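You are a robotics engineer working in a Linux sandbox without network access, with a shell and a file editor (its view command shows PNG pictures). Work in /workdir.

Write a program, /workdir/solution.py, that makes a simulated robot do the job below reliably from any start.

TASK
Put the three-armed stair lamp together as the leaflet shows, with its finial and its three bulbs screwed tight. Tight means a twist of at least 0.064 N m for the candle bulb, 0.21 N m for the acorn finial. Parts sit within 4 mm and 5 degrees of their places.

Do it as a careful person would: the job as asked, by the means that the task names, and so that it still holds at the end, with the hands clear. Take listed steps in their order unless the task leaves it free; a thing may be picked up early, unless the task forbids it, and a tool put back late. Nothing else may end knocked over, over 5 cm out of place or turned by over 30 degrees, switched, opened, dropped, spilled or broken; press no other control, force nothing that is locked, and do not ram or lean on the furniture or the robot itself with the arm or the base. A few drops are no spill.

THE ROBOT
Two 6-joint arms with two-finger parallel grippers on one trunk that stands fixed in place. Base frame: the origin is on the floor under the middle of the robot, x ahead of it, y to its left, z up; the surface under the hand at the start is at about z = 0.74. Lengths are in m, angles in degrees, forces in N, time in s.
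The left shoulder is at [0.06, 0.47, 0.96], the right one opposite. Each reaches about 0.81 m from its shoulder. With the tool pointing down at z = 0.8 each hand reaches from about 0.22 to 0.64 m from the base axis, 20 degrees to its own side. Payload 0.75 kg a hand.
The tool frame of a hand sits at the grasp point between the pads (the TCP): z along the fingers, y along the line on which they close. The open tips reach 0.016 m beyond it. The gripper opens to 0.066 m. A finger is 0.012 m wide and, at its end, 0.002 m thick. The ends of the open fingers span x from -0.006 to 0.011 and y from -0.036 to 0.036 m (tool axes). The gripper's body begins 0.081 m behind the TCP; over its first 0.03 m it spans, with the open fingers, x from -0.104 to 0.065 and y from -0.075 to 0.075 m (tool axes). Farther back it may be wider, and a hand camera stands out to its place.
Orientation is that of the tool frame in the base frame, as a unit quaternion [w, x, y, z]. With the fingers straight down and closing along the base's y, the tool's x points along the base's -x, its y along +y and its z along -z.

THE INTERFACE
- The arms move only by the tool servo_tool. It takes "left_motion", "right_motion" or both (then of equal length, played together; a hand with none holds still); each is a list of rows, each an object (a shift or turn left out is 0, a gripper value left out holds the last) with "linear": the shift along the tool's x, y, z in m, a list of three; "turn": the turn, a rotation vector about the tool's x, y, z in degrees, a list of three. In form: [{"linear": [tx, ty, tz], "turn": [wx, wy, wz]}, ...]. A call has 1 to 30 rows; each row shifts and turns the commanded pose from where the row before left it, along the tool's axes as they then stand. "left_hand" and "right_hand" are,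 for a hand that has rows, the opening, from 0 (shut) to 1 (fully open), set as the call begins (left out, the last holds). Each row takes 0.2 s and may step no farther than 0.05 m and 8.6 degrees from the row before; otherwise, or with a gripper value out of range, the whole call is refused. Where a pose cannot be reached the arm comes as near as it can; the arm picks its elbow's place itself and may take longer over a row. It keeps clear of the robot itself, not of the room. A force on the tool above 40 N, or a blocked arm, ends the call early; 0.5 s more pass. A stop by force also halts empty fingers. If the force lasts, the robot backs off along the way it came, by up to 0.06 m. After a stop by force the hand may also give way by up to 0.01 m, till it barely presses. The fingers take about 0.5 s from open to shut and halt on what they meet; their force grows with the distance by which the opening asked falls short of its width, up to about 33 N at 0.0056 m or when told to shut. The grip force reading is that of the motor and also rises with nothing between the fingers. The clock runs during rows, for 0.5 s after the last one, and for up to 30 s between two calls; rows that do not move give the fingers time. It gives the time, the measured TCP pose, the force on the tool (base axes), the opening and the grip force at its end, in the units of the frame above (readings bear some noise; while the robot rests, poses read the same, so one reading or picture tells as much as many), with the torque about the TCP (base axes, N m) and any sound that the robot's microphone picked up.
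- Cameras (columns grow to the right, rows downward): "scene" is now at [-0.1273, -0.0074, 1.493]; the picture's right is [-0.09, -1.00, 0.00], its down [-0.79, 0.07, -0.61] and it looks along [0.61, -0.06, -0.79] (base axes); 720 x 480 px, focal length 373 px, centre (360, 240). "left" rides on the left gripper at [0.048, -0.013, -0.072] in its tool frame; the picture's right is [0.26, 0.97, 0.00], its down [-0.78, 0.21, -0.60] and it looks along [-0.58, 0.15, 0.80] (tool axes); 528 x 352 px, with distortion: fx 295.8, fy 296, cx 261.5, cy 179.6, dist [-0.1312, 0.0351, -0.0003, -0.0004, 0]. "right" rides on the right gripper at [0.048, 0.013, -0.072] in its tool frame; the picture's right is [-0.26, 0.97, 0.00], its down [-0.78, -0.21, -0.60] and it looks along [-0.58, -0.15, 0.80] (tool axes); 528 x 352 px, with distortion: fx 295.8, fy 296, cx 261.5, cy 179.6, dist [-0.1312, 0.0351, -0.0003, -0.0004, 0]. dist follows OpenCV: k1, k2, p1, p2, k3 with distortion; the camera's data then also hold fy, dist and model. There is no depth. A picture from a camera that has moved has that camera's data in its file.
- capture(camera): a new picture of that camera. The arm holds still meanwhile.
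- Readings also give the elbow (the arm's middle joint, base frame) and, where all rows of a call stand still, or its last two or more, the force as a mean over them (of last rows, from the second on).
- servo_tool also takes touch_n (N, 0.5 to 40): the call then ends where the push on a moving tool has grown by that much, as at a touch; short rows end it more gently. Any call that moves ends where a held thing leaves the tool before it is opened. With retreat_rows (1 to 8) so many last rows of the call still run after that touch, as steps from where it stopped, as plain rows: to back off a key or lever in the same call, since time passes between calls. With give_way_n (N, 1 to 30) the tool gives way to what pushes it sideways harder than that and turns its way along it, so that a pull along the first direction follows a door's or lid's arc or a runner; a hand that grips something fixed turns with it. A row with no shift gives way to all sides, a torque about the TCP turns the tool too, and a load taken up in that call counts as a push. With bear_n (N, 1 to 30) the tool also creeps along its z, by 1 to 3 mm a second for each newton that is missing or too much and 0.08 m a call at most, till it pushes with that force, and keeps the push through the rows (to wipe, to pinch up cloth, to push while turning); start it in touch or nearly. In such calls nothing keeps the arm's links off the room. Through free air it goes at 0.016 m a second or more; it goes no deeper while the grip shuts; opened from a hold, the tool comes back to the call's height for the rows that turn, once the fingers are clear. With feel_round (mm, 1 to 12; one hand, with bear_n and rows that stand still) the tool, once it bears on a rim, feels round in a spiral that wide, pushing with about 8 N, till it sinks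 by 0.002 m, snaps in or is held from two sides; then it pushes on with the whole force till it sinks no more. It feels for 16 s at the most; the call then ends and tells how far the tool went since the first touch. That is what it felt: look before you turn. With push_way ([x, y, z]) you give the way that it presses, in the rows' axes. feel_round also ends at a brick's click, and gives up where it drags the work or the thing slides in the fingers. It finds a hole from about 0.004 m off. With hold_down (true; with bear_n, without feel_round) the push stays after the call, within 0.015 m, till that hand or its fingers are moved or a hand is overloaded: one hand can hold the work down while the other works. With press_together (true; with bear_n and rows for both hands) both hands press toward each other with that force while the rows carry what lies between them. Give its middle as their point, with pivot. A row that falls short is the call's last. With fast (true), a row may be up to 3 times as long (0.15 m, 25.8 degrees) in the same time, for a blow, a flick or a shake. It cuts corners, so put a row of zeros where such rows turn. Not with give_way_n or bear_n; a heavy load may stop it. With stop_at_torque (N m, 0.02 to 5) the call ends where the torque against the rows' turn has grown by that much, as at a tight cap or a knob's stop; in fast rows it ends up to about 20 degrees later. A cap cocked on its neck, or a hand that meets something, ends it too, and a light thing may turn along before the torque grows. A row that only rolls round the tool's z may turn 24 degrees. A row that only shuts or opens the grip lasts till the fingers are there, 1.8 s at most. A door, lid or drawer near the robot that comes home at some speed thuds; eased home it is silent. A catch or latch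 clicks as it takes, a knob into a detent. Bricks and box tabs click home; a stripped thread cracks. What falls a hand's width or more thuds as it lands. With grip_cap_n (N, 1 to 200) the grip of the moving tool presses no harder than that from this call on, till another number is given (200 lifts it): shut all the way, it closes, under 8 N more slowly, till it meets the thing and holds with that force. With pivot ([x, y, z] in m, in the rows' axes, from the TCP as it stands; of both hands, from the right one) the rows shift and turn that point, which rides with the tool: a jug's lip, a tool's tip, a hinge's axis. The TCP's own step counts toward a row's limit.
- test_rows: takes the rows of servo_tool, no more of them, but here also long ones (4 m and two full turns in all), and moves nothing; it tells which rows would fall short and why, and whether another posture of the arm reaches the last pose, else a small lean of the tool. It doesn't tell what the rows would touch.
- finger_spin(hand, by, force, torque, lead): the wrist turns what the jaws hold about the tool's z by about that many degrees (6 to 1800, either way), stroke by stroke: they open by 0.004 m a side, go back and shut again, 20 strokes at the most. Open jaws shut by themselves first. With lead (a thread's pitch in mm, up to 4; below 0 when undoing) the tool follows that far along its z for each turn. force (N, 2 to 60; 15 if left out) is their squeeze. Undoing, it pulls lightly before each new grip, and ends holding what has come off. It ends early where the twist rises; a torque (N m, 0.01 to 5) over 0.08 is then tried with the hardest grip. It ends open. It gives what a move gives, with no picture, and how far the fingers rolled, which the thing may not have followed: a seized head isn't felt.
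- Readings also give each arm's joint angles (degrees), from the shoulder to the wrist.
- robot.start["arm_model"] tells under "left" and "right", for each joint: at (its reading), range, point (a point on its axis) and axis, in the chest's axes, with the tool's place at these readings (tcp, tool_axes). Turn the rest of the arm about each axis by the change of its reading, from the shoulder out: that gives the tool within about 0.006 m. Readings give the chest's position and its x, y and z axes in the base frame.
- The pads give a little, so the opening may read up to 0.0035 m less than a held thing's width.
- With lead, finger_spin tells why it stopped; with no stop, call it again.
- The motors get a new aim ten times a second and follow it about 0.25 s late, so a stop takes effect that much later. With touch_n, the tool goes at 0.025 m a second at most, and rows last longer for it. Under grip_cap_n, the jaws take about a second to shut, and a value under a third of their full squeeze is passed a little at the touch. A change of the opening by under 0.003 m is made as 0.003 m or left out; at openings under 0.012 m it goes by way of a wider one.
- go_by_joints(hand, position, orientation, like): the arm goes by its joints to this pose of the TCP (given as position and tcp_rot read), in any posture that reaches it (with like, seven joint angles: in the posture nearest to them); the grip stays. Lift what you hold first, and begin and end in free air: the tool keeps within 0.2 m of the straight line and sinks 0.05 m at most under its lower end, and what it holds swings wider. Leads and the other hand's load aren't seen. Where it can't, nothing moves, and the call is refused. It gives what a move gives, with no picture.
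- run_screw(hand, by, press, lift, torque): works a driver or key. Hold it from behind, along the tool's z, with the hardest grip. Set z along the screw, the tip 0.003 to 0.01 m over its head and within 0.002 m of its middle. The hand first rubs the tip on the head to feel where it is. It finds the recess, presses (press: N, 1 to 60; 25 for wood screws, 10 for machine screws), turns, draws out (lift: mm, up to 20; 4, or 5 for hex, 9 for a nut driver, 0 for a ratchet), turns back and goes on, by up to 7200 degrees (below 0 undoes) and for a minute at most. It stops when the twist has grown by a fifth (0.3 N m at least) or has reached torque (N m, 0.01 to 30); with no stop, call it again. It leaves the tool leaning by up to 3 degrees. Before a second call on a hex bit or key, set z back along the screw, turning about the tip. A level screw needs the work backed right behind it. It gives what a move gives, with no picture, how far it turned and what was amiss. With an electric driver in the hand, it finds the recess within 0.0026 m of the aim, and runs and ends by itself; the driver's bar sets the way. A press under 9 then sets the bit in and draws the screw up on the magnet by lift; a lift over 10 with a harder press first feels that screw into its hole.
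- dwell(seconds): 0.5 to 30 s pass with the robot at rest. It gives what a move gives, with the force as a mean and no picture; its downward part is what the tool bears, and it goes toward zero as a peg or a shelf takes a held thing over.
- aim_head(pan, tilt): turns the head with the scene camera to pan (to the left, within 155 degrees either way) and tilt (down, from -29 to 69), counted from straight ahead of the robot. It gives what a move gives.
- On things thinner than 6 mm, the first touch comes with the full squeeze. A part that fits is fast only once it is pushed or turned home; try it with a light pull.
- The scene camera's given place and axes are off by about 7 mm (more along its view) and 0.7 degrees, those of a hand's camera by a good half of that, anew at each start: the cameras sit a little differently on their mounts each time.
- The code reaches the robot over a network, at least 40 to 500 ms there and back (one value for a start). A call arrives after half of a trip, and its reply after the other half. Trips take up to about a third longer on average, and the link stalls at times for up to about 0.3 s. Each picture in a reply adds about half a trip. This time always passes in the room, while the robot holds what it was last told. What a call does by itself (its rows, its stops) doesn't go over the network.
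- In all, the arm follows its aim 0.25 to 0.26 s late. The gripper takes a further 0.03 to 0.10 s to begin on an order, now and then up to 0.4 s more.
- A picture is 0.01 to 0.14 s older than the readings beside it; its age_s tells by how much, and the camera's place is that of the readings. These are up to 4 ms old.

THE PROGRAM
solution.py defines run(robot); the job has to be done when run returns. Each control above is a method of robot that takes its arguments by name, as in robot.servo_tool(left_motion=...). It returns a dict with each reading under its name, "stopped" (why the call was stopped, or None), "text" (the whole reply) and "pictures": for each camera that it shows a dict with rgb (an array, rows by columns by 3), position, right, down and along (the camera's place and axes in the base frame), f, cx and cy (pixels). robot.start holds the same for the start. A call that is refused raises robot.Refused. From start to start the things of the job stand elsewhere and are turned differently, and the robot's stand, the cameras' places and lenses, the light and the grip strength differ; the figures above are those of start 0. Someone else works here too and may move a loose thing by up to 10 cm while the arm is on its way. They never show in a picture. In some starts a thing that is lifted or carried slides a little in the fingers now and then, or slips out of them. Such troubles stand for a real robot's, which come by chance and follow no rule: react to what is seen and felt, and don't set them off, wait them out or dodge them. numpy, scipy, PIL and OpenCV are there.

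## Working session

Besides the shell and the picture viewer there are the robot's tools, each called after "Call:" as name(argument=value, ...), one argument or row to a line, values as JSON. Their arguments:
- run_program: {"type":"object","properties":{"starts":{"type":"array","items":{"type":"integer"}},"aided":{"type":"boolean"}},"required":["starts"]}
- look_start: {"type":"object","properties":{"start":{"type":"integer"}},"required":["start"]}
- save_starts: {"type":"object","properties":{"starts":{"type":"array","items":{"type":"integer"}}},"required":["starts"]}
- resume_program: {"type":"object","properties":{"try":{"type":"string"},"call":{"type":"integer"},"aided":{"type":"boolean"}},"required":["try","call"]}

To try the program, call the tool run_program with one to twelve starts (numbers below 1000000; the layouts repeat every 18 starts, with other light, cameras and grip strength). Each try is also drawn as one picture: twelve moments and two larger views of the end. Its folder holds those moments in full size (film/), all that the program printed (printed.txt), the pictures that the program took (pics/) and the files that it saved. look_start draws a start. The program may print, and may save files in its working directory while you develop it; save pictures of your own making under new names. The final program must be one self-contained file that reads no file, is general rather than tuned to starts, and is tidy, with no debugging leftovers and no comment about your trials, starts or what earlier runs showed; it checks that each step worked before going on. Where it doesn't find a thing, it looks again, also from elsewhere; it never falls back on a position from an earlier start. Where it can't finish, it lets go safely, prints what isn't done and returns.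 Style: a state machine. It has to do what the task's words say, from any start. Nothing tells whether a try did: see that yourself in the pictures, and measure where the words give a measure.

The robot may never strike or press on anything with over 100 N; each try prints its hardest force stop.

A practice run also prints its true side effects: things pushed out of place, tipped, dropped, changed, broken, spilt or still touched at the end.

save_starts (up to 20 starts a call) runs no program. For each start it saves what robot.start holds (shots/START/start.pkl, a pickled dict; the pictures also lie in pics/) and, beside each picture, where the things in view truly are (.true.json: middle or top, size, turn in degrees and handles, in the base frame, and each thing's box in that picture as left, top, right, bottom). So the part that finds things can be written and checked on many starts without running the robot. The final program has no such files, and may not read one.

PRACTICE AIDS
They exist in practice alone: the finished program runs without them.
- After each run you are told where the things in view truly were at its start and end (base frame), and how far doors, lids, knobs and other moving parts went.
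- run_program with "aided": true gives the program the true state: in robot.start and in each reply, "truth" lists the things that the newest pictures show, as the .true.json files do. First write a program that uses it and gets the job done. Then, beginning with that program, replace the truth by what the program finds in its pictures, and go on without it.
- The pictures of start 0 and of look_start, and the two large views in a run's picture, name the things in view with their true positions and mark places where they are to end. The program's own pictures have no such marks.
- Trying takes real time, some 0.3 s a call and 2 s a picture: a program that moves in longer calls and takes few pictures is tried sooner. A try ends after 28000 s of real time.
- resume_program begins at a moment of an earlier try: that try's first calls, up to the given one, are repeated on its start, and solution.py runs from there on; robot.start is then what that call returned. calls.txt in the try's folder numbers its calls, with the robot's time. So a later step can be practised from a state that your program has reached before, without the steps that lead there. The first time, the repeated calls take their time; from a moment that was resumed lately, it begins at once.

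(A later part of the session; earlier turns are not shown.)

Call:
run_program(
  starts=[18,20,21,24,25,26,28,29,32,33],
  aided=true,
)

```text
start 18: the program ran to its end; ended at 49 s after 43 calls; force stops 0; side effects: none; picture: runs/012_start18/film.png
truly, at the start (base frame, m): lamp foot middle [0.487, 0.046, 0.834], turned 165.0 degrees; lamp arm middle [0.449, 0.46, 0.771], turned -177.0 degrees; fluted shade middle [0.613, -0.27, 0.78], turned 29.0 degrees; lamp arm middle [0.494, 0.286, 0.785], turned 1.0 degrees; fluted shade middle [0.708, -0.379, 0.78], turned -138.0 degrees; lamp arm middle [0.606, 0.316, 0.771], turned 85.0 degrees; fluted shade middle [0.451, -0.441, 0.78], turned 42.0 degrees; hub cover middle [0.334, 0.236, 0.754], turned -26.0 degrees; turned column middle [0.288, 0.383, 0.77], turned -8.0 degrees; candle bulb middle [0.349, 0.032, 0.753], turned -142.0 degrees; candle bulb middle [0.326, -0.117, 0.753], turned -102.0 degrees; candle bulb middle [0.331, -0.273, 0.753], turned -106.0 degrees; acorn finial middle [0.316, -0.209, 0.754], turned -31.0 degrees; bulb holder middle [0.44, -0.25, 0.75], turned -90.0 degrees; arm holder middle [0.489, 0.286, 0.757], turned -89.0 degrees
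truly, at the end (base frame, m): lamp foot middle [0.487, 0.046, 0.834], turned 165.0 degrees; lamp arm middle [0.449, 0.46, 0.771], turned -177.0 degrees; fluted shade middle [0.613, -0.27, 0.78], turned 29.0 degrees; lamp arm middle [0.494, 0.286, 0.785], turned 1.0 degrees; fluted shade middle [0.708, -0.379, 0.78], turned -138.0 degrees; lamp arm middle [0.606, 0.316, 0.771], turned 85.0 degrees; fluted shade middle [0.451, -0.441, 0.78], turned 42.0 degrees; hub cover middle [0.334, 0.236, 0.754], turned -26.0 degrees; turned column middle [0.288, 0.383, 0.77], turned -8.0 degrees; candle bulb middle [0.349, 0.032, 0.753], turned -142.0 degrees; candle bulb middle [0.326, -0.117, 0.753], turned -102.0 degrees; candle bulb middle [0.331, -0.273, 0.753], turned -106.0 degrees; acorn finial middle [0.316, -0.209, 0.754], turned -31.0 degrees; arm holder middle [0.489, 0.286, 0.757], turned -89.0 degrees; bulb holder middle [0.44, -0.25, 0.75], turned -90.0 degrees

start 20: the program ran to its end; ended at 50 s after 43 calls; force stops 0; side effects: none; picture: runs/012_start20/film.png
truly, at the start (base frame, m): lamp foot middle [0.5, 0.068, 0.834], turned -180.0 degrees; lamp arm middle [0.497, 0.438, 0.771], turned -147.0 degrees; fluted shade middle [0.324, -0.114, 0.78], turned -110.0 degrees; lamp arm middle [0.506, 0.298, 0.779], turned -13.0 degrees; fluted shade middle [0.515, -0.206, 0.78], turned -102.0 degrees; lamp arm middle [0.321, 0.212, 0.771], turned -109.0 degrees; fluted shade middle [0.582, -0.114, 0.78], turned 35.0 degrees; hub cover middle [0.335, 0.408, 0.754], turned -26.0 degrees; turned column middle [0.356, 0.512, 0.77], turned 24.0 degrees; candle bulb middle [0.365, -0.026, 0.753], turned -73.0 degrees; candle bulb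 middle [0.303, -0.237, 0.753], turned -59.0 degrees; candle bulb middle [0.305, 0.078, 0.753], turned 163.0 degrees; acorn finial middle [0.577, -0.307, 0.754], turned 26.0 degrees; bulb holder middle [0.44, -0.15, 0.75], turned -90.0 degrees; arm holder middle [0.486, 0.285, 0.757], turned -84.0 degrees; leaflet middle [0.686, 0.158, 0.873], turned -89.0 degrees
truly, at the end (base frame, m): lamp foot middle [0.5, 0.068, 0.834], turned -180.0 degrees; lamp arm middle [0.497, 0.438, 0.771], turned -147.0 degrees; fluted shade middle [0.324, -0.114, 0.78], turned -110.0 degrees; lamp arm middle [0.506, 0.298, 0.779], turned -13.0 degrees; fluted shade middle [0.515, -0.206, 0.78], turned -102.0 degrees; lamp arm middle [0.321, 0.212, 0.771], turned -109.0 degrees; fluted shade middle [0.582, -0.114, 0.78], turned 35.0 degrees; hub cover middle [0.335, 0.408, 0.754], turned -26.0 degrees; turned column middle [0.356, 0.512, 0.77], turned 24.0 degrees; candle bulb middle [0.365, -0.026, 0.753], turned -73.0 degrees; candle bulb middle [0.303, -0.237, 0.753], turned -59.0 degrees; candle bulb middle [0.305, 0.078, 0.753], turned 163.0 degrees; acorn finial middle [0.577, -0.307, 0.754], turned 26.0 degrees; arm holder middle [0.486, 0.285, 0.757], turned -84.0 degrees; bulb holder middle [0.44, -0.15, 0.75], turned -90.0 degrees

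start 21: the program ran to its end; ended at 61 s after 46 calls; force stops 0; side effects: none; picture: runs/012_start21/film.png
truly, at the start (base frame, m): lamp foot middle [0.478, -0.056, 0.834], turned -175.0 degrees; lamp arm middle [0.534, 0.471, 0.771], turned 132.0 degrees; fluted shade middle [0.587, -0.435, 0.78], turned -66.0 degrees; lamp arm middle [0.5, 0.308, 0.785], turned -3.0 degrees; fluted shade middle [0.323, -0.21, 0.78], turned -28.0 degrees; lamp arm middle [0.495, 0.228, 0.785], turned -3.0 degrees; fluted shade middle [0.474, -0.44, 0.78], turned -93.0 degrees; hub cover middle [0.388, 0.108, 0.754], turned 29.0 degrees; turned column middle [0.355, 0.347, 0.77], turned -175.0 degrees; candle bulb middle [0.33, -0.085, 0.753], turned 153.0 degrees; candle bulb middle [0.61, -0.324, 0.753], turned -8.0 degrees; candle bulb middle [0.327, -0.362, 0.753], turned 149.0 degrees; acorn finial middle [0.618, -0.235, 0.754], turned -15.0 degrees; bulb holder middle [0.44, -0.25, 0.75], turned -90.0 degrees; arm holder middle [0.494, 0.308, 0.757], turned -93.0 degrees; leaflet middle [0.686, 0.054, 0.873], turned -91.0 degrees
truly, at the end (base frame, m): lamp foot middle [0.478, -0.056, 0.834], turned -175.0 degrees; lamp arm middle [0.534, 0.471, 0.771], turned 132.0 degrees; fluted shade middle [0.587, -0.435, 0.78], turned -66.0 degrees; lamp arm middle [0.5, 0.308, 0.785], turned -3.0 degrees; fluted shade middle [0.323, -0.21, 0.78], turned -28.0 degrees; lamp arm middle [0.495, 0.228, 0.785], turned -3.0 degrees; fluted shade middle [0.474, -0.44, 0.78], turned -93.0 degrees; hub cover middle [0.388, 0.108, 0.754], turned 29.0 degrees; turned column middle [0.355, 0.347, 0.77], turned -175.0 degrees; candle bulb middle [0.33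, -0.085, 0.753], turned 153.0 degrees; candle bulb middle [0.61, -0.324, 0.753], turned -8.0 degrees; candle bulb middle [0.327, -0.362, 0.753], turned 149.0 degrees; acorn finial middle [0.618, -0.235, 0.754], turned -15.0 degrees; arm holder middle [0.494, 0.308, 0.757], turned -93.0 degrees; bulb holder middle [0.44, -0.25, 0.75], turned -90.0 degrees

start 24: the program ran to its end; ended at 46 s after 43 calls; force stops 0; side effects: none; picture: runs/012_start24/film.png
truly, at the start (base frame, m): lamp foot middle [0.492, -0.005, 0.834], turned -99.0 degrees; lamp arm middle [0.416, 0.457, 0.759], turned -101.0 degrees; fluted shade middle [0.58, -0.196, 0.78], turned 145.0 degrees; lamp arm middle [0.585, 0.418, 0.771], turned 168.0 degrees; fluted shade middle [0.339, -0.21, 0.78], turned -61.0 degrees; lamp arm middle [0.514, 0.215, 0.785], turned 2.0 degrees; fluted shade middle [0.478, -0.452, 0.78], turned -169.0 degrees; hub cover middle [0.365, 0.249, 0.754], turned -149.0 degrees; turned column middle [0.307, 0.388, 0.77], turned 160.0 degrees; candle bulb middle [0.323, -0.365, 0.753], turned 103.0 degrees; candle bulb middle [0.534, -0.321, 0.753], turned -10.0 degrees; candle bulb middle [0.334, -0.037, 0.753], turned -89.0 degrees; acorn finial middle [0.331, 0.1, 0.754], turned 144.0 degrees; bulb holder middle [0.44, -0.25, 0.75], turned -90.0 degrees; arm holder middle [0.506, 0.295, 0.757], turned -88.0 degrees; leaflet middle [0.693, 0.131, 0.873], turned -89.0 degrees
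truly, at the end (base frame, m): lamp foot middle [0.492, -0.005, 0.834], turned -99.0 degrees; lamp arm middle [0.416, 0.457, 0.759], turned -101.0 degrees; fluted shade middle [0.58, -0.196, 0.78], turned 145.0 degrees; lamp arm middle [0.585, 0.418, 0.771], turned 168.0 degrees; fluted shade middle [0.339, -0.21, 0.78], turned -61.0 degrees; lamp arm middle [0.514, 0.215, 0.785], turned 2.0 degrees; fluted shade middle [0.478, -0.452, 0.78], turned -169.0 degrees; hub cover middle [0.365, 0.249, 0.754], turned -149.0 degrees; turned column middle [0.307, 0.388, 0.77], turned 160.0 degrees; candle bulb middle [0.323, -0.365, 0.753], turned 103.0 degrees; candle bulb middle [0.534, -0.321, 0.753], turned -10.0 degrees; candle bulb middle [0.334, -0.037, 0.753], turned -89.0 degrees; acorn finial middle [0.331, 0.1, 0.754], turned 144.0 degrees; bulb holder middle [0.44, -0.25, 0.75], turned -90.0 degrees; arm holder middle [0.506, 0.295, 0.757], turned -88.0 degrees

start 25: the program ran to its end; ended at 62 s after 43 calls; force stops 0; side effects: none; picture: runs/012_start25/film.png
truly, at the start (base frame, m): lamp foot middle [0.515, 0.154, 0.834], turned -9.0 degrees; lamp arm middle [0.63, 0.538, 0.771], turned -162.0 degrees; fluted shade middle [0.572, -0.051, 0.78], turned -132.0 degrees; lamp arm middle [0.412, 0.298, 0.771], turned 23.0 degrees; fluted shade middle [0.556, -0.307, 0.78], turned -179.0 degrees; lamp arm middle [0.473, 0.57, 0.771], turned -31.0 degrees; fluted shade middle [0.404, -0.154, 0.78], turned 168.0 degrees; hub cover middle [0.377, 0.146, 0.754], turned 89.0 degrees; turned column middle [0.401, 0.421, 0.77], turned -34.0 degrees; candle bulb middle [0.412, -0.071, 0.753], turned -103.0 degrees; candle bulb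 middle [0.433, 0.015, 0.753], turned -66.0 degrees; candle bulb middle [0.356, 0.025, 0.753], turned 70.0 degrees; acorn finial middle [0.494, 0.02, 0.754], turned -180.0 degrees; bulb holder middle [0.49, -0.15, 0.75], turned -90.0 degrees; arm holder middle [0.538, 0.396, 0.757], turned -91.0 degrees
truly, at the end (base frame, m): lamp foot middle [0.515, 0.154, 0.834], turned -9.0 degrees; lamp arm middle [0.63, 0.538, 0.771], turned -162.0 degrees; fluted shade middle [0.572, -0.051, 0.78], turned -132.0 degrees; lamp arm middle [0.412, 0.298, 0.771], turned 23.0 degrees; fluted shade middle [0.556, -0.307, 0.78], turned -179.0 degrees; lamp arm middle [0.473, 0.57, 0.771], turned -31.0 degrees; fluted shade middle [0.404, -0.154, 0.78], turned 168.0 degrees; hub cover middle [0.377, 0.146, 0.754], turned 89.0 degrees; turned column middle [0.401, 0.421, 0.77], turned -34.0 degrees; candle bulb middle [0.412, -0.071, 0.753], turned -103.0 degrees; candle bulb middle [0.433, 0.015, 0.753], turned -66.0 degrees; candle bulb middle [0.356, 0.025, 0.753], turned 70.0 degrees; acorn finial middle [0.494, 0.02, 0.754], turned -180.0 degrees; arm holder middle [0.538, 0.396, 0.757], turned -91.0 degrees

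start 26: the program ran to its end; ended at 54 s after 43 calls; force stops 0; side effects: none; picture: runs/012_start26/film.png
truly, at the start (base frame, m): lamp foot middle [0.435, 0.135, 0.834], turned 19.0 degrees; lamp arm middle [0.537, 0.522, 0.763], turned -33.0 degrees; fluted shade middle [0.301, -0.3, 0.78], turned 53.0 degrees; lamp arm middle [0.457, 0.431, 0.785], turned -6.0 degrees; fluted shade middle [0.43, -0.363, 0.78], turned -46.0 degrees; lamp arm middle [0.449, 0.352, 0.785], turned -6.0 degrees; fluted shade middle [0.585, -0.209, 0.78], turned -167.0 degrees; hub cover middle [0.286, 0.31, 0.754], turned -52.0 degrees; turned column middle [0.306, 0.501, 0.77], turned 174.0 degrees; candle bulb middle [0.478, -0.206, 0.753], turned 137.0 degrees; candle bulb middle [0.411, -0.28, 0.753], turned -77.0 degrees; candle bulb middle [0.27, 0.052, 0.753], turned 135.0 degrees; acorn finial middle [0.308, -0.166, 0.754], turned 39.0 degrees; bulb holder middle [0.39, -0.15, 0.75], turned -90.0 degrees
truly, at the end (base frame, m): lamp foot middle [0.435, 0.135, 0.834], turned 19.0 degrees; lamp arm middle [0.537, 0.522, 0.763], turned -33.0 degrees; fluted shade middle [0.301, -0.3, 0.78], turned 53.0 degrees; lamp arm middle [0.457, 0.431, 0.785], turned -6.0 degrees; fluted shade middle [0.43, -0.363, 0.78], turned -46.0 degrees; lamp arm middle [0.449, 0.352, 0.785], turned -6.0 degrees; fluted shade middle [0.585, -0.209, 0.78], turned -167.0 degrees; hub cover middle [0.286, 0.31, 0.754], turned -52.0 degrees; turned column middle [0.306, 0.501, 0.77], turned 174.0 degrees; candle bulb middle [0.478, -0.206, 0.753], turned 137.0 degrees; candle bulb middle [0.411, -0.28, 0.753], turned -77.0 degrees; candle bulb middle [0.27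, 0.052, 0.753], turned 135.0 degrees; acorn finial middle [0.308, -0.166, 0.754], turned 39.0 degrees; arm holder middle [0.451, 0.432, 0.757], turned -96.0 degrees; bulb holder middle [0.39, -0.15, 0.75], turned -90.0 degrees

start 28: the program ran to its end; ended at 52 s after 48 calls; force stops 0; side effects: none; picture: runs/012_start28/film.png
truly, at the start (base frame, m): lamp foot middle [0.51, 0.002, 0.834], turned 15.0 degrees; lamp arm middle [0.613, 0.447, 0.771], turned 81.0 degrees; fluted shade middle [0.64, -0.414, 0.78], turned 10.0 degrees; lamp arm middle [0.548, 0.281, 0.779], turned -3.0 degrees; fluted shade middle [0.598, -0.155, 0.78], turned 125.0 degrees; lamp arm middle [0.379, 0.46, 0.771], turned -2.0 degrees; fluted shade middle [0.715, -0.272, 0.78], turned -140.0 degrees; hub cover middle [0.397, 0.161, 0.754], turned 4.0 degrees; turned column middle [0.594, 0.137, 0.77], turned 32.0 degrees; candle bulb middle [0.481, -0.384, 0.753], turned -81.0 degrees; candle bulb middle [0.599, -0.316, 0.753], turned 67.0 degrees; candle bulb middle [0.412, -0.248, 0.753], turned -130.0 degrees; acorn finial middle [0.386, 0.032, 0.754], turned -123.0 degrees; bulb holder middle [0.49, -0.25, 0.75], turned -90.0 degrees; arm holder middle [0.511, 0.338, 0.757], turned -90.0 degrees; leaflet middle [0.751, 0.043, 0.873], turned -90.0 degrees
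truly, at the end (base frame, m): lamp foot middle [0.51, 0.002, 0.834], turned 15.0 degrees; lamp arm middle [0.613, 0.447, 0.771], turned 81.0 degrees; fluted shade middle [0.64, -0.414, 0.78], turned 10.0 degrees; lamp arm middle [0.548, 0.281, 0.779], turned -3.0 degrees; fluted shade middle [0.598, -0.155, 0.78], turned 125.0 degrees; lamp arm middle [0.379, 0.46, 0.771], turned -2.0 degrees; fluted shade middle [0.715, -0.272, 0.78], turned -140.0 degrees; hub cover middle [0.397, 0.161, 0.754], turned 4.0 degrees; turned column middle [0.594, 0.137, 0.77], turned 32.0 degrees; candle bulb middle [0.481, -0.384, 0.753], turned -81.0 degrees; candle bulb middle [0.599, -0.316, 0.753], turned 67.0 degrees; candle bulb middle [0.412, -0.248, 0.753], turned -130.0 degrees; acorn finial middle [0.386, 0.032, 0.754], turned -123.0 degrees; arm holder middle [0.511, 0.338, 0.757], turned -90.0 degrees; bulb holder middle [0.49, -0.25, 0.75], turned -90.0 degrees

start 29: the program ran to its end; ended at 53 s after 42 calls; force stops 0; side effects: none; picture: runs/012_start29/film.png
truly, at the start (base frame, m): lamp foot middle [0.413, 0.089, 0.834], turned 88.0 degrees; lamp arm middle [0.495, 0.467, 0.763], turned -72.0 degrees; fluted shade middle [0.358, -0.08, 0.78], turned 3.0 degrees; lamp arm middle [0.507, 0.318, 0.785], turned -1.0 degrees; fluted shade middle [0.554, -0.215, 0.78], turned 153.0 degrees; lamp arm middle [0.505, 0.238, 0.785], turned -1.0 degrees; fluted shade middle [0.348, -0.42, 0.78], turned 53.0 degrees; hub cover middle [0.353, 0.274, 0.754], turned -93.0 degrees; turned column middle [0.294, 0.093, 0.77], turned -70.0 degrees; candle bulb middle [0.484, -0.02, 0.753], turned -102.0 degrees; candle bulb middle [0.457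, -0.069, 0.753], turned 138.0 degrees; candle bulb middle [0.735, -0.26, 0.753], turned 132.0 degrees; acorn finial middle [0.355, -0.202, 0.754], turned 28.0 degrees; arm holder middle [0.501, 0.318, 0.757], turned -91.0 degrees; leaflet middle [0.688, 0.058, 0.873], turned -90.0 degrees; bulb holder middle [0.44, -0.25, 0.75], turned -90.0 degrees
truly, at the end (base frame, m): lamp foot middle [0.413, 0.089, 0.834], turned 88.0 degrees; lamp arm middle [0.495, 0.467, 0.763], turned -72.0 degrees; fluted shade middle [0.358, -0.08, 0.78], turned 3.0 degrees; lamp arm middle [0.507, 0.318, 0.785], turned -1.0 degrees; fluted shade middle [0.554, -0.215, 0.78], turned 153.0 degrees; lamp arm middle [0.505, 0.238, 0.785], turned -1.0 degrees; fluted shade middle [0.348, -0.42, 0.78], turned 53.0 degrees; hub cover middle [0.353, 0.274, 0.754], turned -93.0 degrees; turned column middle [0.294, 0.093, 0.77], turned -70.0 degrees; candle bulb middle [0.484, -0.02, 0.753], turned -102.0 degrees; candle bulb middle [0.457, -0.069, 0.753], turned 138.0 degrees; candle bulb middle [0.735, -0.26, 0.753], turned 132.0 degrees; acorn finial middle [0.355, -0.202, 0.754], turned 28.0 degrees; arm holder middle [0.501, 0.318, 0.757], turned -91.0 degrees; bulb holder middle [0.44, -0.25, 0.75], turned -90.0 degrees

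start 32: the program ran to its end; ended at 58 s after 43 calls; force stops 0; side effects: none; picture: runs/012_start32/film.png
truly, at the start (base frame, m): lamp foot middle [0.476, -0.004, 0.834], turned 156.0 degrees; lamp arm middle [0.522, 0.422, 0.771], turned 166.0 degrees; fluted shade middle [0.524, -0.15, 0.78], turned -123.0 degrees; lamp arm middle [0.514, 0.291, 0.785], turned -3.0 degrees; fluted shade middle [0.523, -0.308, 0.78], turned -3.0 degrees; lamp arm middle [0.519, 0.201, 0.765], turned 133.0 degrees; fluted shade middle [0.346, -0.181, 0.78], turned -178.0 degrees; hub cover middle [0.348, 0.252, 0.754], turned 81.0 degrees; turned column middle [0.329, 0.427, 0.77], turned 95.0 degrees; candle bulb middle [0.72, -0.294, 0.753], turned -75.0 degrees; candle bulb middle [0.315, 0.061, 0.753], turned -146.0 degrees; candle bulb middle [0.333, -0.331, 0.753], turned 114.0 degrees; acorn finial middle [0.585, -0.228, 0.754], turned -31.0 degrees; bulb holder middle [0.44, -0.25, 0.75], turned -90.0 degrees; arm holder middle [0.509, 0.291, 0.757], turned -93.0 degrees; leaflet middle [0.701, 0.022, 0.873], turned -90.0 degrees
truly, at the end (base frame, m): lamp foot middle [0.476, -0.004, 0.834], turned 156.0 degrees; lamp arm middle [0.522, 0.422, 0.771], turned 166.0 degrees; fluted shade middle [0.524, -0.15, 0.78], turned -123.0 degrees; lamp arm middle [0.514, 0.291, 0.785], turned -3.0 degrees; fluted shade middle [0.523, -0.308, 0.78], turned -3.0 degrees; lamp arm middle [0.519, 0.201, 0.765], turned 133.0 degrees; fluted shade middle [0.346, -0.181, 0.78], turned -178.0 degrees; hub cover middle [0.348, 0.252, 0.754], turned 81.0 degrees; turned column middle [0.329, 0.427, 0.77], turned 95.0 degrees; candle bulb middle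 [0.72, -0.294, 0.753], turned -75.0 degrees; candle bulb middle [0.315, 0.061, 0.753], turned -146.0 degrees; candle bulb middle [0.333, -0.331, 0.753], turned 114.0 degrees; acorn finial middle [0.585, -0.228, 0.754], turned -31.0 degrees; bulb holder middle [0.44, -0.25, 0.75], turned -90.0 degrees; arm holder middle [0.509, 0.291, 0.757], turned -93.0 degrees

start 33: the program ran to its end; ended at 68 s after 49 calls; force stops 0; side effects: none; picture: runs/012_start33/film.png
truly, at the start (base frame, m): lamp foot middle [0.446, 0.074, 0.834], turned 4.0 degrees; lamp arm middle [0.316, 0.454, 0.771], turned -10.0 degrees; fluted shade middle [0.308, -0.09, 0.78], turned 114.0 degrees; lamp arm middle [0.45, 0.342, 0.785], turned 0.0 degrees; fluted shade middle [0.267, -0.307, 0.78], turned -42.0 degrees; lamp arm middle [0.453, 0.17, 0.759], turned 174.0 degrees; fluted shade middle [0.623, -0.351, 0.78], turned 56.0 degrees; hub cover middle [0.268, 0.2, 0.754], turned -171.0 degrees; turned column middle [0.456, 0.567, 0.77], turned 90.0 degrees; candle bulb middle [0.45, -0.046, 0.753], turned -109.0 degrees; candle bulb middle [0.579, -0.201, 0.753], turned -20.0 degrees; candle bulb middle [0.41, -0.374, 0.753], turned -109.0 degrees; acorn finial middle [0.382, -0.046, 0.754], turned -99.0 degrees; bulb holder middle [0.39, -0.2, 0.75], turned -90.0 degrees; arm holder middle [0.444, 0.342, 0.757], turned -90.0 degrees; leaflet middle [0.654, 0.08, 0.873], turned -90.0 degrees
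truly, at the end (base frame, m): lamp foot middle [0.446, 0.074, 0.834], turned 4.0 degrees; lamp arm middle [0.316, 0.454, 0.771], turned -10.0 degrees; fluted shade middle [0.308, -0.09, 0.78], turned 114.0 degrees; lamp arm middle [0.45, 0.342, 0.785], turned 0.0 degrees; fluted shade middle [0.267, -0.307, 0.78], turned -42.0 degrees; lamp arm middle [0.453, 0.17, 0.759], turned 174.0 degrees; fluted shade middle [0.623, -0.351, 0.78], turned 56.0 degrees; hub cover middle [0.268, 0.2, 0.754], turned -171.0 degrees; turned column middle [0.456, 0.567, 0.77], turned 90.0 degrees; candle bulb middle [0.45, -0.046, 0.753], turned -109.0 degrees; candle bulb middle [0.579, -0.201, 0.753], turned -20.0 degrees; candle bulb middle [0.41, -0.374, 0.753], turned -109.0 degrees; acorn finial middle [0.382, -0.046, 0.754], turned -99.0 degrees; arm holder middle [0.444, 0.342, 0.757], turned -90.0 degrees; bulb holder middle [0.39, -0.2, 0.75], turned -90.0 degrees
```

```bash
cd /workdir && ls -la . src exp dev runs && wc -l src/*.py exp/*.py dev/*.py
```

```text
.:
total 136
drwxr-xr-x 10 agent agent  4096 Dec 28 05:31 .
drwxr-xr-x 22 root  root   4096 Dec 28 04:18 ..
-rwxr-xr-x  1 agent agent   268 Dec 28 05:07 build.sh
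drwxr-xr-x  2 agent agent  4096 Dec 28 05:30 dev
drwxr-xr-x  2 agent agent  4096 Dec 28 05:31 exp
drwxr-xr-x  2 agent agent  4096 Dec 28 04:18 pics
drwxr-xr-x 25 agent agent  4096 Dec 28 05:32 runs
drwxr-xr-x 20 agent agent  4096 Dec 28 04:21 shots
-rw-r--r--  1 agent agent 87644 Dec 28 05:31 solution.py
drwxr-xr-x  2 agent agent  4096 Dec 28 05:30 src
drwxr-xr-x  3 agent agent  4096 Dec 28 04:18 start0
drwxr-xr-x  2 agent agent  4096 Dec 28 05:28 tmp

dev:
total 196
drwxr-xr-x  2 agent agent  4096 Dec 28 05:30 .
drwxr-xr-x 10 agent agent  4096 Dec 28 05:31 ..
-rw-r--r--  1 agent agent  1808 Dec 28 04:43 G.json
-rw-r--r--  1 agent agent  4993 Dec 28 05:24 aid.py
-rw-r--r--  1 agent agent  1821 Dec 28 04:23 base0.py
-rw-r--r--  1 agent agent  2522 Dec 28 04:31 bot0.py
-rw-r--r--  1 agent agent  2664 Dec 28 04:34 boxfit.py
-rw-r--r--  1 agent agent   861 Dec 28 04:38 c1.py
-rw-r--r--  1 agent agent   750 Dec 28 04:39 c2.py
-rw-r--r--  1 agent agent 15997 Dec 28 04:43 c3.pkl
-rw-r--r--  1 agent agent  4603 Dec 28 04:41 c3.py
-rw-r--r--  1 agent agent   129 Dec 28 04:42 c4.py
-rw-r--r--  1 agent agent  2245 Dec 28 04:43 c5.py
-rw-r--r--  1 agent agent  2691 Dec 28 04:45 c6.py
-rw-r--r--  1 agent agent  4511 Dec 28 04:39 cal.py
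-rw-r--r--  1 agent agent 11433 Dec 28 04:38 cams.pkl
-rw-r--r--  1 agent agent  5409 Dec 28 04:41 cams_004_start0.pkl
-rw-r--r--  1 agent agent  6321 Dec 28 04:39 cams_005_start0.pkl
-rw-r--r--  1 agent agent  6322 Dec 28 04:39 cams_005_start18.pkl
-rw-r--r--  1 agent agent   776 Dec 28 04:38 col0.py
-rw-r--r--  1 agent agent  1512 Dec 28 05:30 det0.py
-rw-r--r--  1 agent agent   491 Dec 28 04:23 e1.py
-rw-r--r--  1 agent agent  2073 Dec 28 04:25 e2.py
-rw-r--r--  1 agent agent  2676 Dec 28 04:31 e3.py
-rw-r--r--  1 agent agent  3429 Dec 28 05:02 geo.py
-rw-r--r--  1 agent agent  2162 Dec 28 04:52 k1.py
-rw-r--r--  1 agent agent  2224 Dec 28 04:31 kin.py
-rw-r--r--  1 agent agent  1469 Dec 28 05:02 lf.py
-rw-r--r--  1 agent agent  1618 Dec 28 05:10 lg.py
-rw-r--r--  1 agent agent  2565 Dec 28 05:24 mock.py
-rw-r--r--  1 agent agent  1009 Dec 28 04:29 mont.py
-rw-r--r--  1 agent agent  1876 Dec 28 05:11 ov.py
-rw-r--r--  1 agent agent   836 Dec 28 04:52 rec.py
-rwxr-xr-x  1 agent agent   367 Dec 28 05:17 resume.sh
-rw-r--r--  1 agent agent  1471 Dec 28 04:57 x1a.py
-rw-r--r--  1 agent agent   630 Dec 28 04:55 x1b.py
-rw-r--r--  1 agent agent   377 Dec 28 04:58 x1c.py
-rw-r--r--  1 agent agent   521 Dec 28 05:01 x1d.py

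exp:
total 36
drwxr-xr-x  2 agent agent  4096 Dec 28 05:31 .
drwxr-xr-x 10 agent agent  4096 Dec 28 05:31 ..
-rw-r--r--  1 agent agent  1293 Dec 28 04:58 x1.py
-rw-r--r--  1 agent agent  7562 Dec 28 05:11 x2.py
-rw-r--r--  1 agent agent 11192 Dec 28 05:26 x3.py
-rw-r--r--  1 agent agent  1145 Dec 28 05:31 x4.py

runs:
total 100
drwxr-xr-x 25 agent agent 4096 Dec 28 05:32 .
drwxr-xr-x 10 agent agent 4096 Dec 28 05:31 ..
drwxr-xr-x  3 agent agent 4096 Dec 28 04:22 002_start6
drwxr-xr-x  4 agent agent 4096 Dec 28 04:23 003_start0
drwxr-xr-x  4 agent agent 4096 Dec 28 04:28 004_start0
drwxr-xr-x  4 agent agent 4096 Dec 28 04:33 005_start0
drwxr-xr-x  4 agent agent 4096 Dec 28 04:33 005_start18
drwxr-xr-x  4 agent agent 4096 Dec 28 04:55 006_start0
drwxr-xr-x  4 agent agent 4096 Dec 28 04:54 006_start5
drwxr-xr-x  4 agent agent 4096 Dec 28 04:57 007_start0
drwxr-xr-x  4 agent agent 4096 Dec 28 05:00 008_start0
drwxr-xr-x  4 agent agent 4096 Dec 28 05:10 009_start1
drwxr-xr-x  4 agent agent 4096 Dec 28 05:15 010_start1
drwxr-xr-x  4 agent agent 4096 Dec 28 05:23 011_start1
drwxr-xr-x  4 agent agent 4096 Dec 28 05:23 011_start19
drwxr-xr-x  4 agent agent 4096 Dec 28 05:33 012_start18
drwxr-xr-x  4 agent agent 4096 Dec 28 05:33 012_start20
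drwxr-xr-x  4 agent agent 4096 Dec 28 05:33 012_start21
drwxr-xr-x  4 agent agent 4096 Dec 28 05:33 012_start24
drwxr-xr-x  4 agent agent 4096 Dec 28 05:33 012_start25
drwxr-xr-x  4 agent agent 4096 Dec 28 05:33 012_start26
drwxr-xr-x  4 agent agent 4096 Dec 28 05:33 012_start28
drwxr-xr-x  4 agent agent 4096 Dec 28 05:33 012_start29
drwxr-xr-x  4 agent agent 4096 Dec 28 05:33 012_start32
drwxr-xr-x  4 agent agent 4096 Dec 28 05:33 012_start33

src:
total 104
drwxr-xr-x  2 agent agent  4096 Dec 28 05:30 .
drwxr-xr-x 10 agent agent  4096 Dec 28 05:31 ..
-rw-r--r--  1 agent agent  3608 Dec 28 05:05 a_math.py
-rw-r--r--  1 agent agent  2595 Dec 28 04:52 b_arm.py
-rw-r--r--  1 agent agent 11118 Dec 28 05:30 c_solid.py
-rw-r--r--  1 agent agent  7812 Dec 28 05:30 d_parts.py
-rw-r--r--  1 agent agent 15004 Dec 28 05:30 e_view.py
-rw-r--r--  1 agent agent  4411 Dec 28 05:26 f_belief.py
-rw-r--r--  1 agent agent 10111 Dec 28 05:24 g_hand.py
-rw-r--r--  1 agent agent 14320 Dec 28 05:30 h_world.py
-rw-r--r--  1 agent agent  4457 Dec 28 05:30 i_find.py
-rw-r--r--  1 agent agent  7234 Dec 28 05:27 j_plan.py
   158 src/a_math.py
    57 src/b_arm.py
   238 src/c_solid.py
   150 src/d_parts.py
   285 src/e_view.py
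   122 src/f_belief.py
   220 src/g_hand.py
   293 src/h_world.py
    80 src/i_find.py
   152 src/j_plan.py
    25 exp/x1.py
   171 exp/x2.py
   277 exp/x3.py
    33 exp/x4.py
   121 dev/aid.py
    36 dev/base0.py
    46 dev/bot0.py
    48 dev/boxfit.py
    16 dev/c1.py
    15 dev/c2.py
    88 dev/c3.py
     5 dev/c4.py
    34 dev/c5.py
    44 dev/c6.py
    87 dev/cal.py
    16 dev/col0.py
    28 dev/det0.py
    14 dev/e1.py
    37 dev/e2.py
    50 dev/e3.py
    43 dev/geo.py
    34 dev/k1.py
    41 dev/kin.py
    25 dev/lf.py
    24 dev/lg.py
    39 dev/mock.py
    15 dev/mont.py
    26 dev/ov.py
    26 dev/rec.py
    23 dev/x1a.py
    13 dev/x1b.py
     5 dev/x1c.py
     7 dev/x1d.py
  3267 total
```

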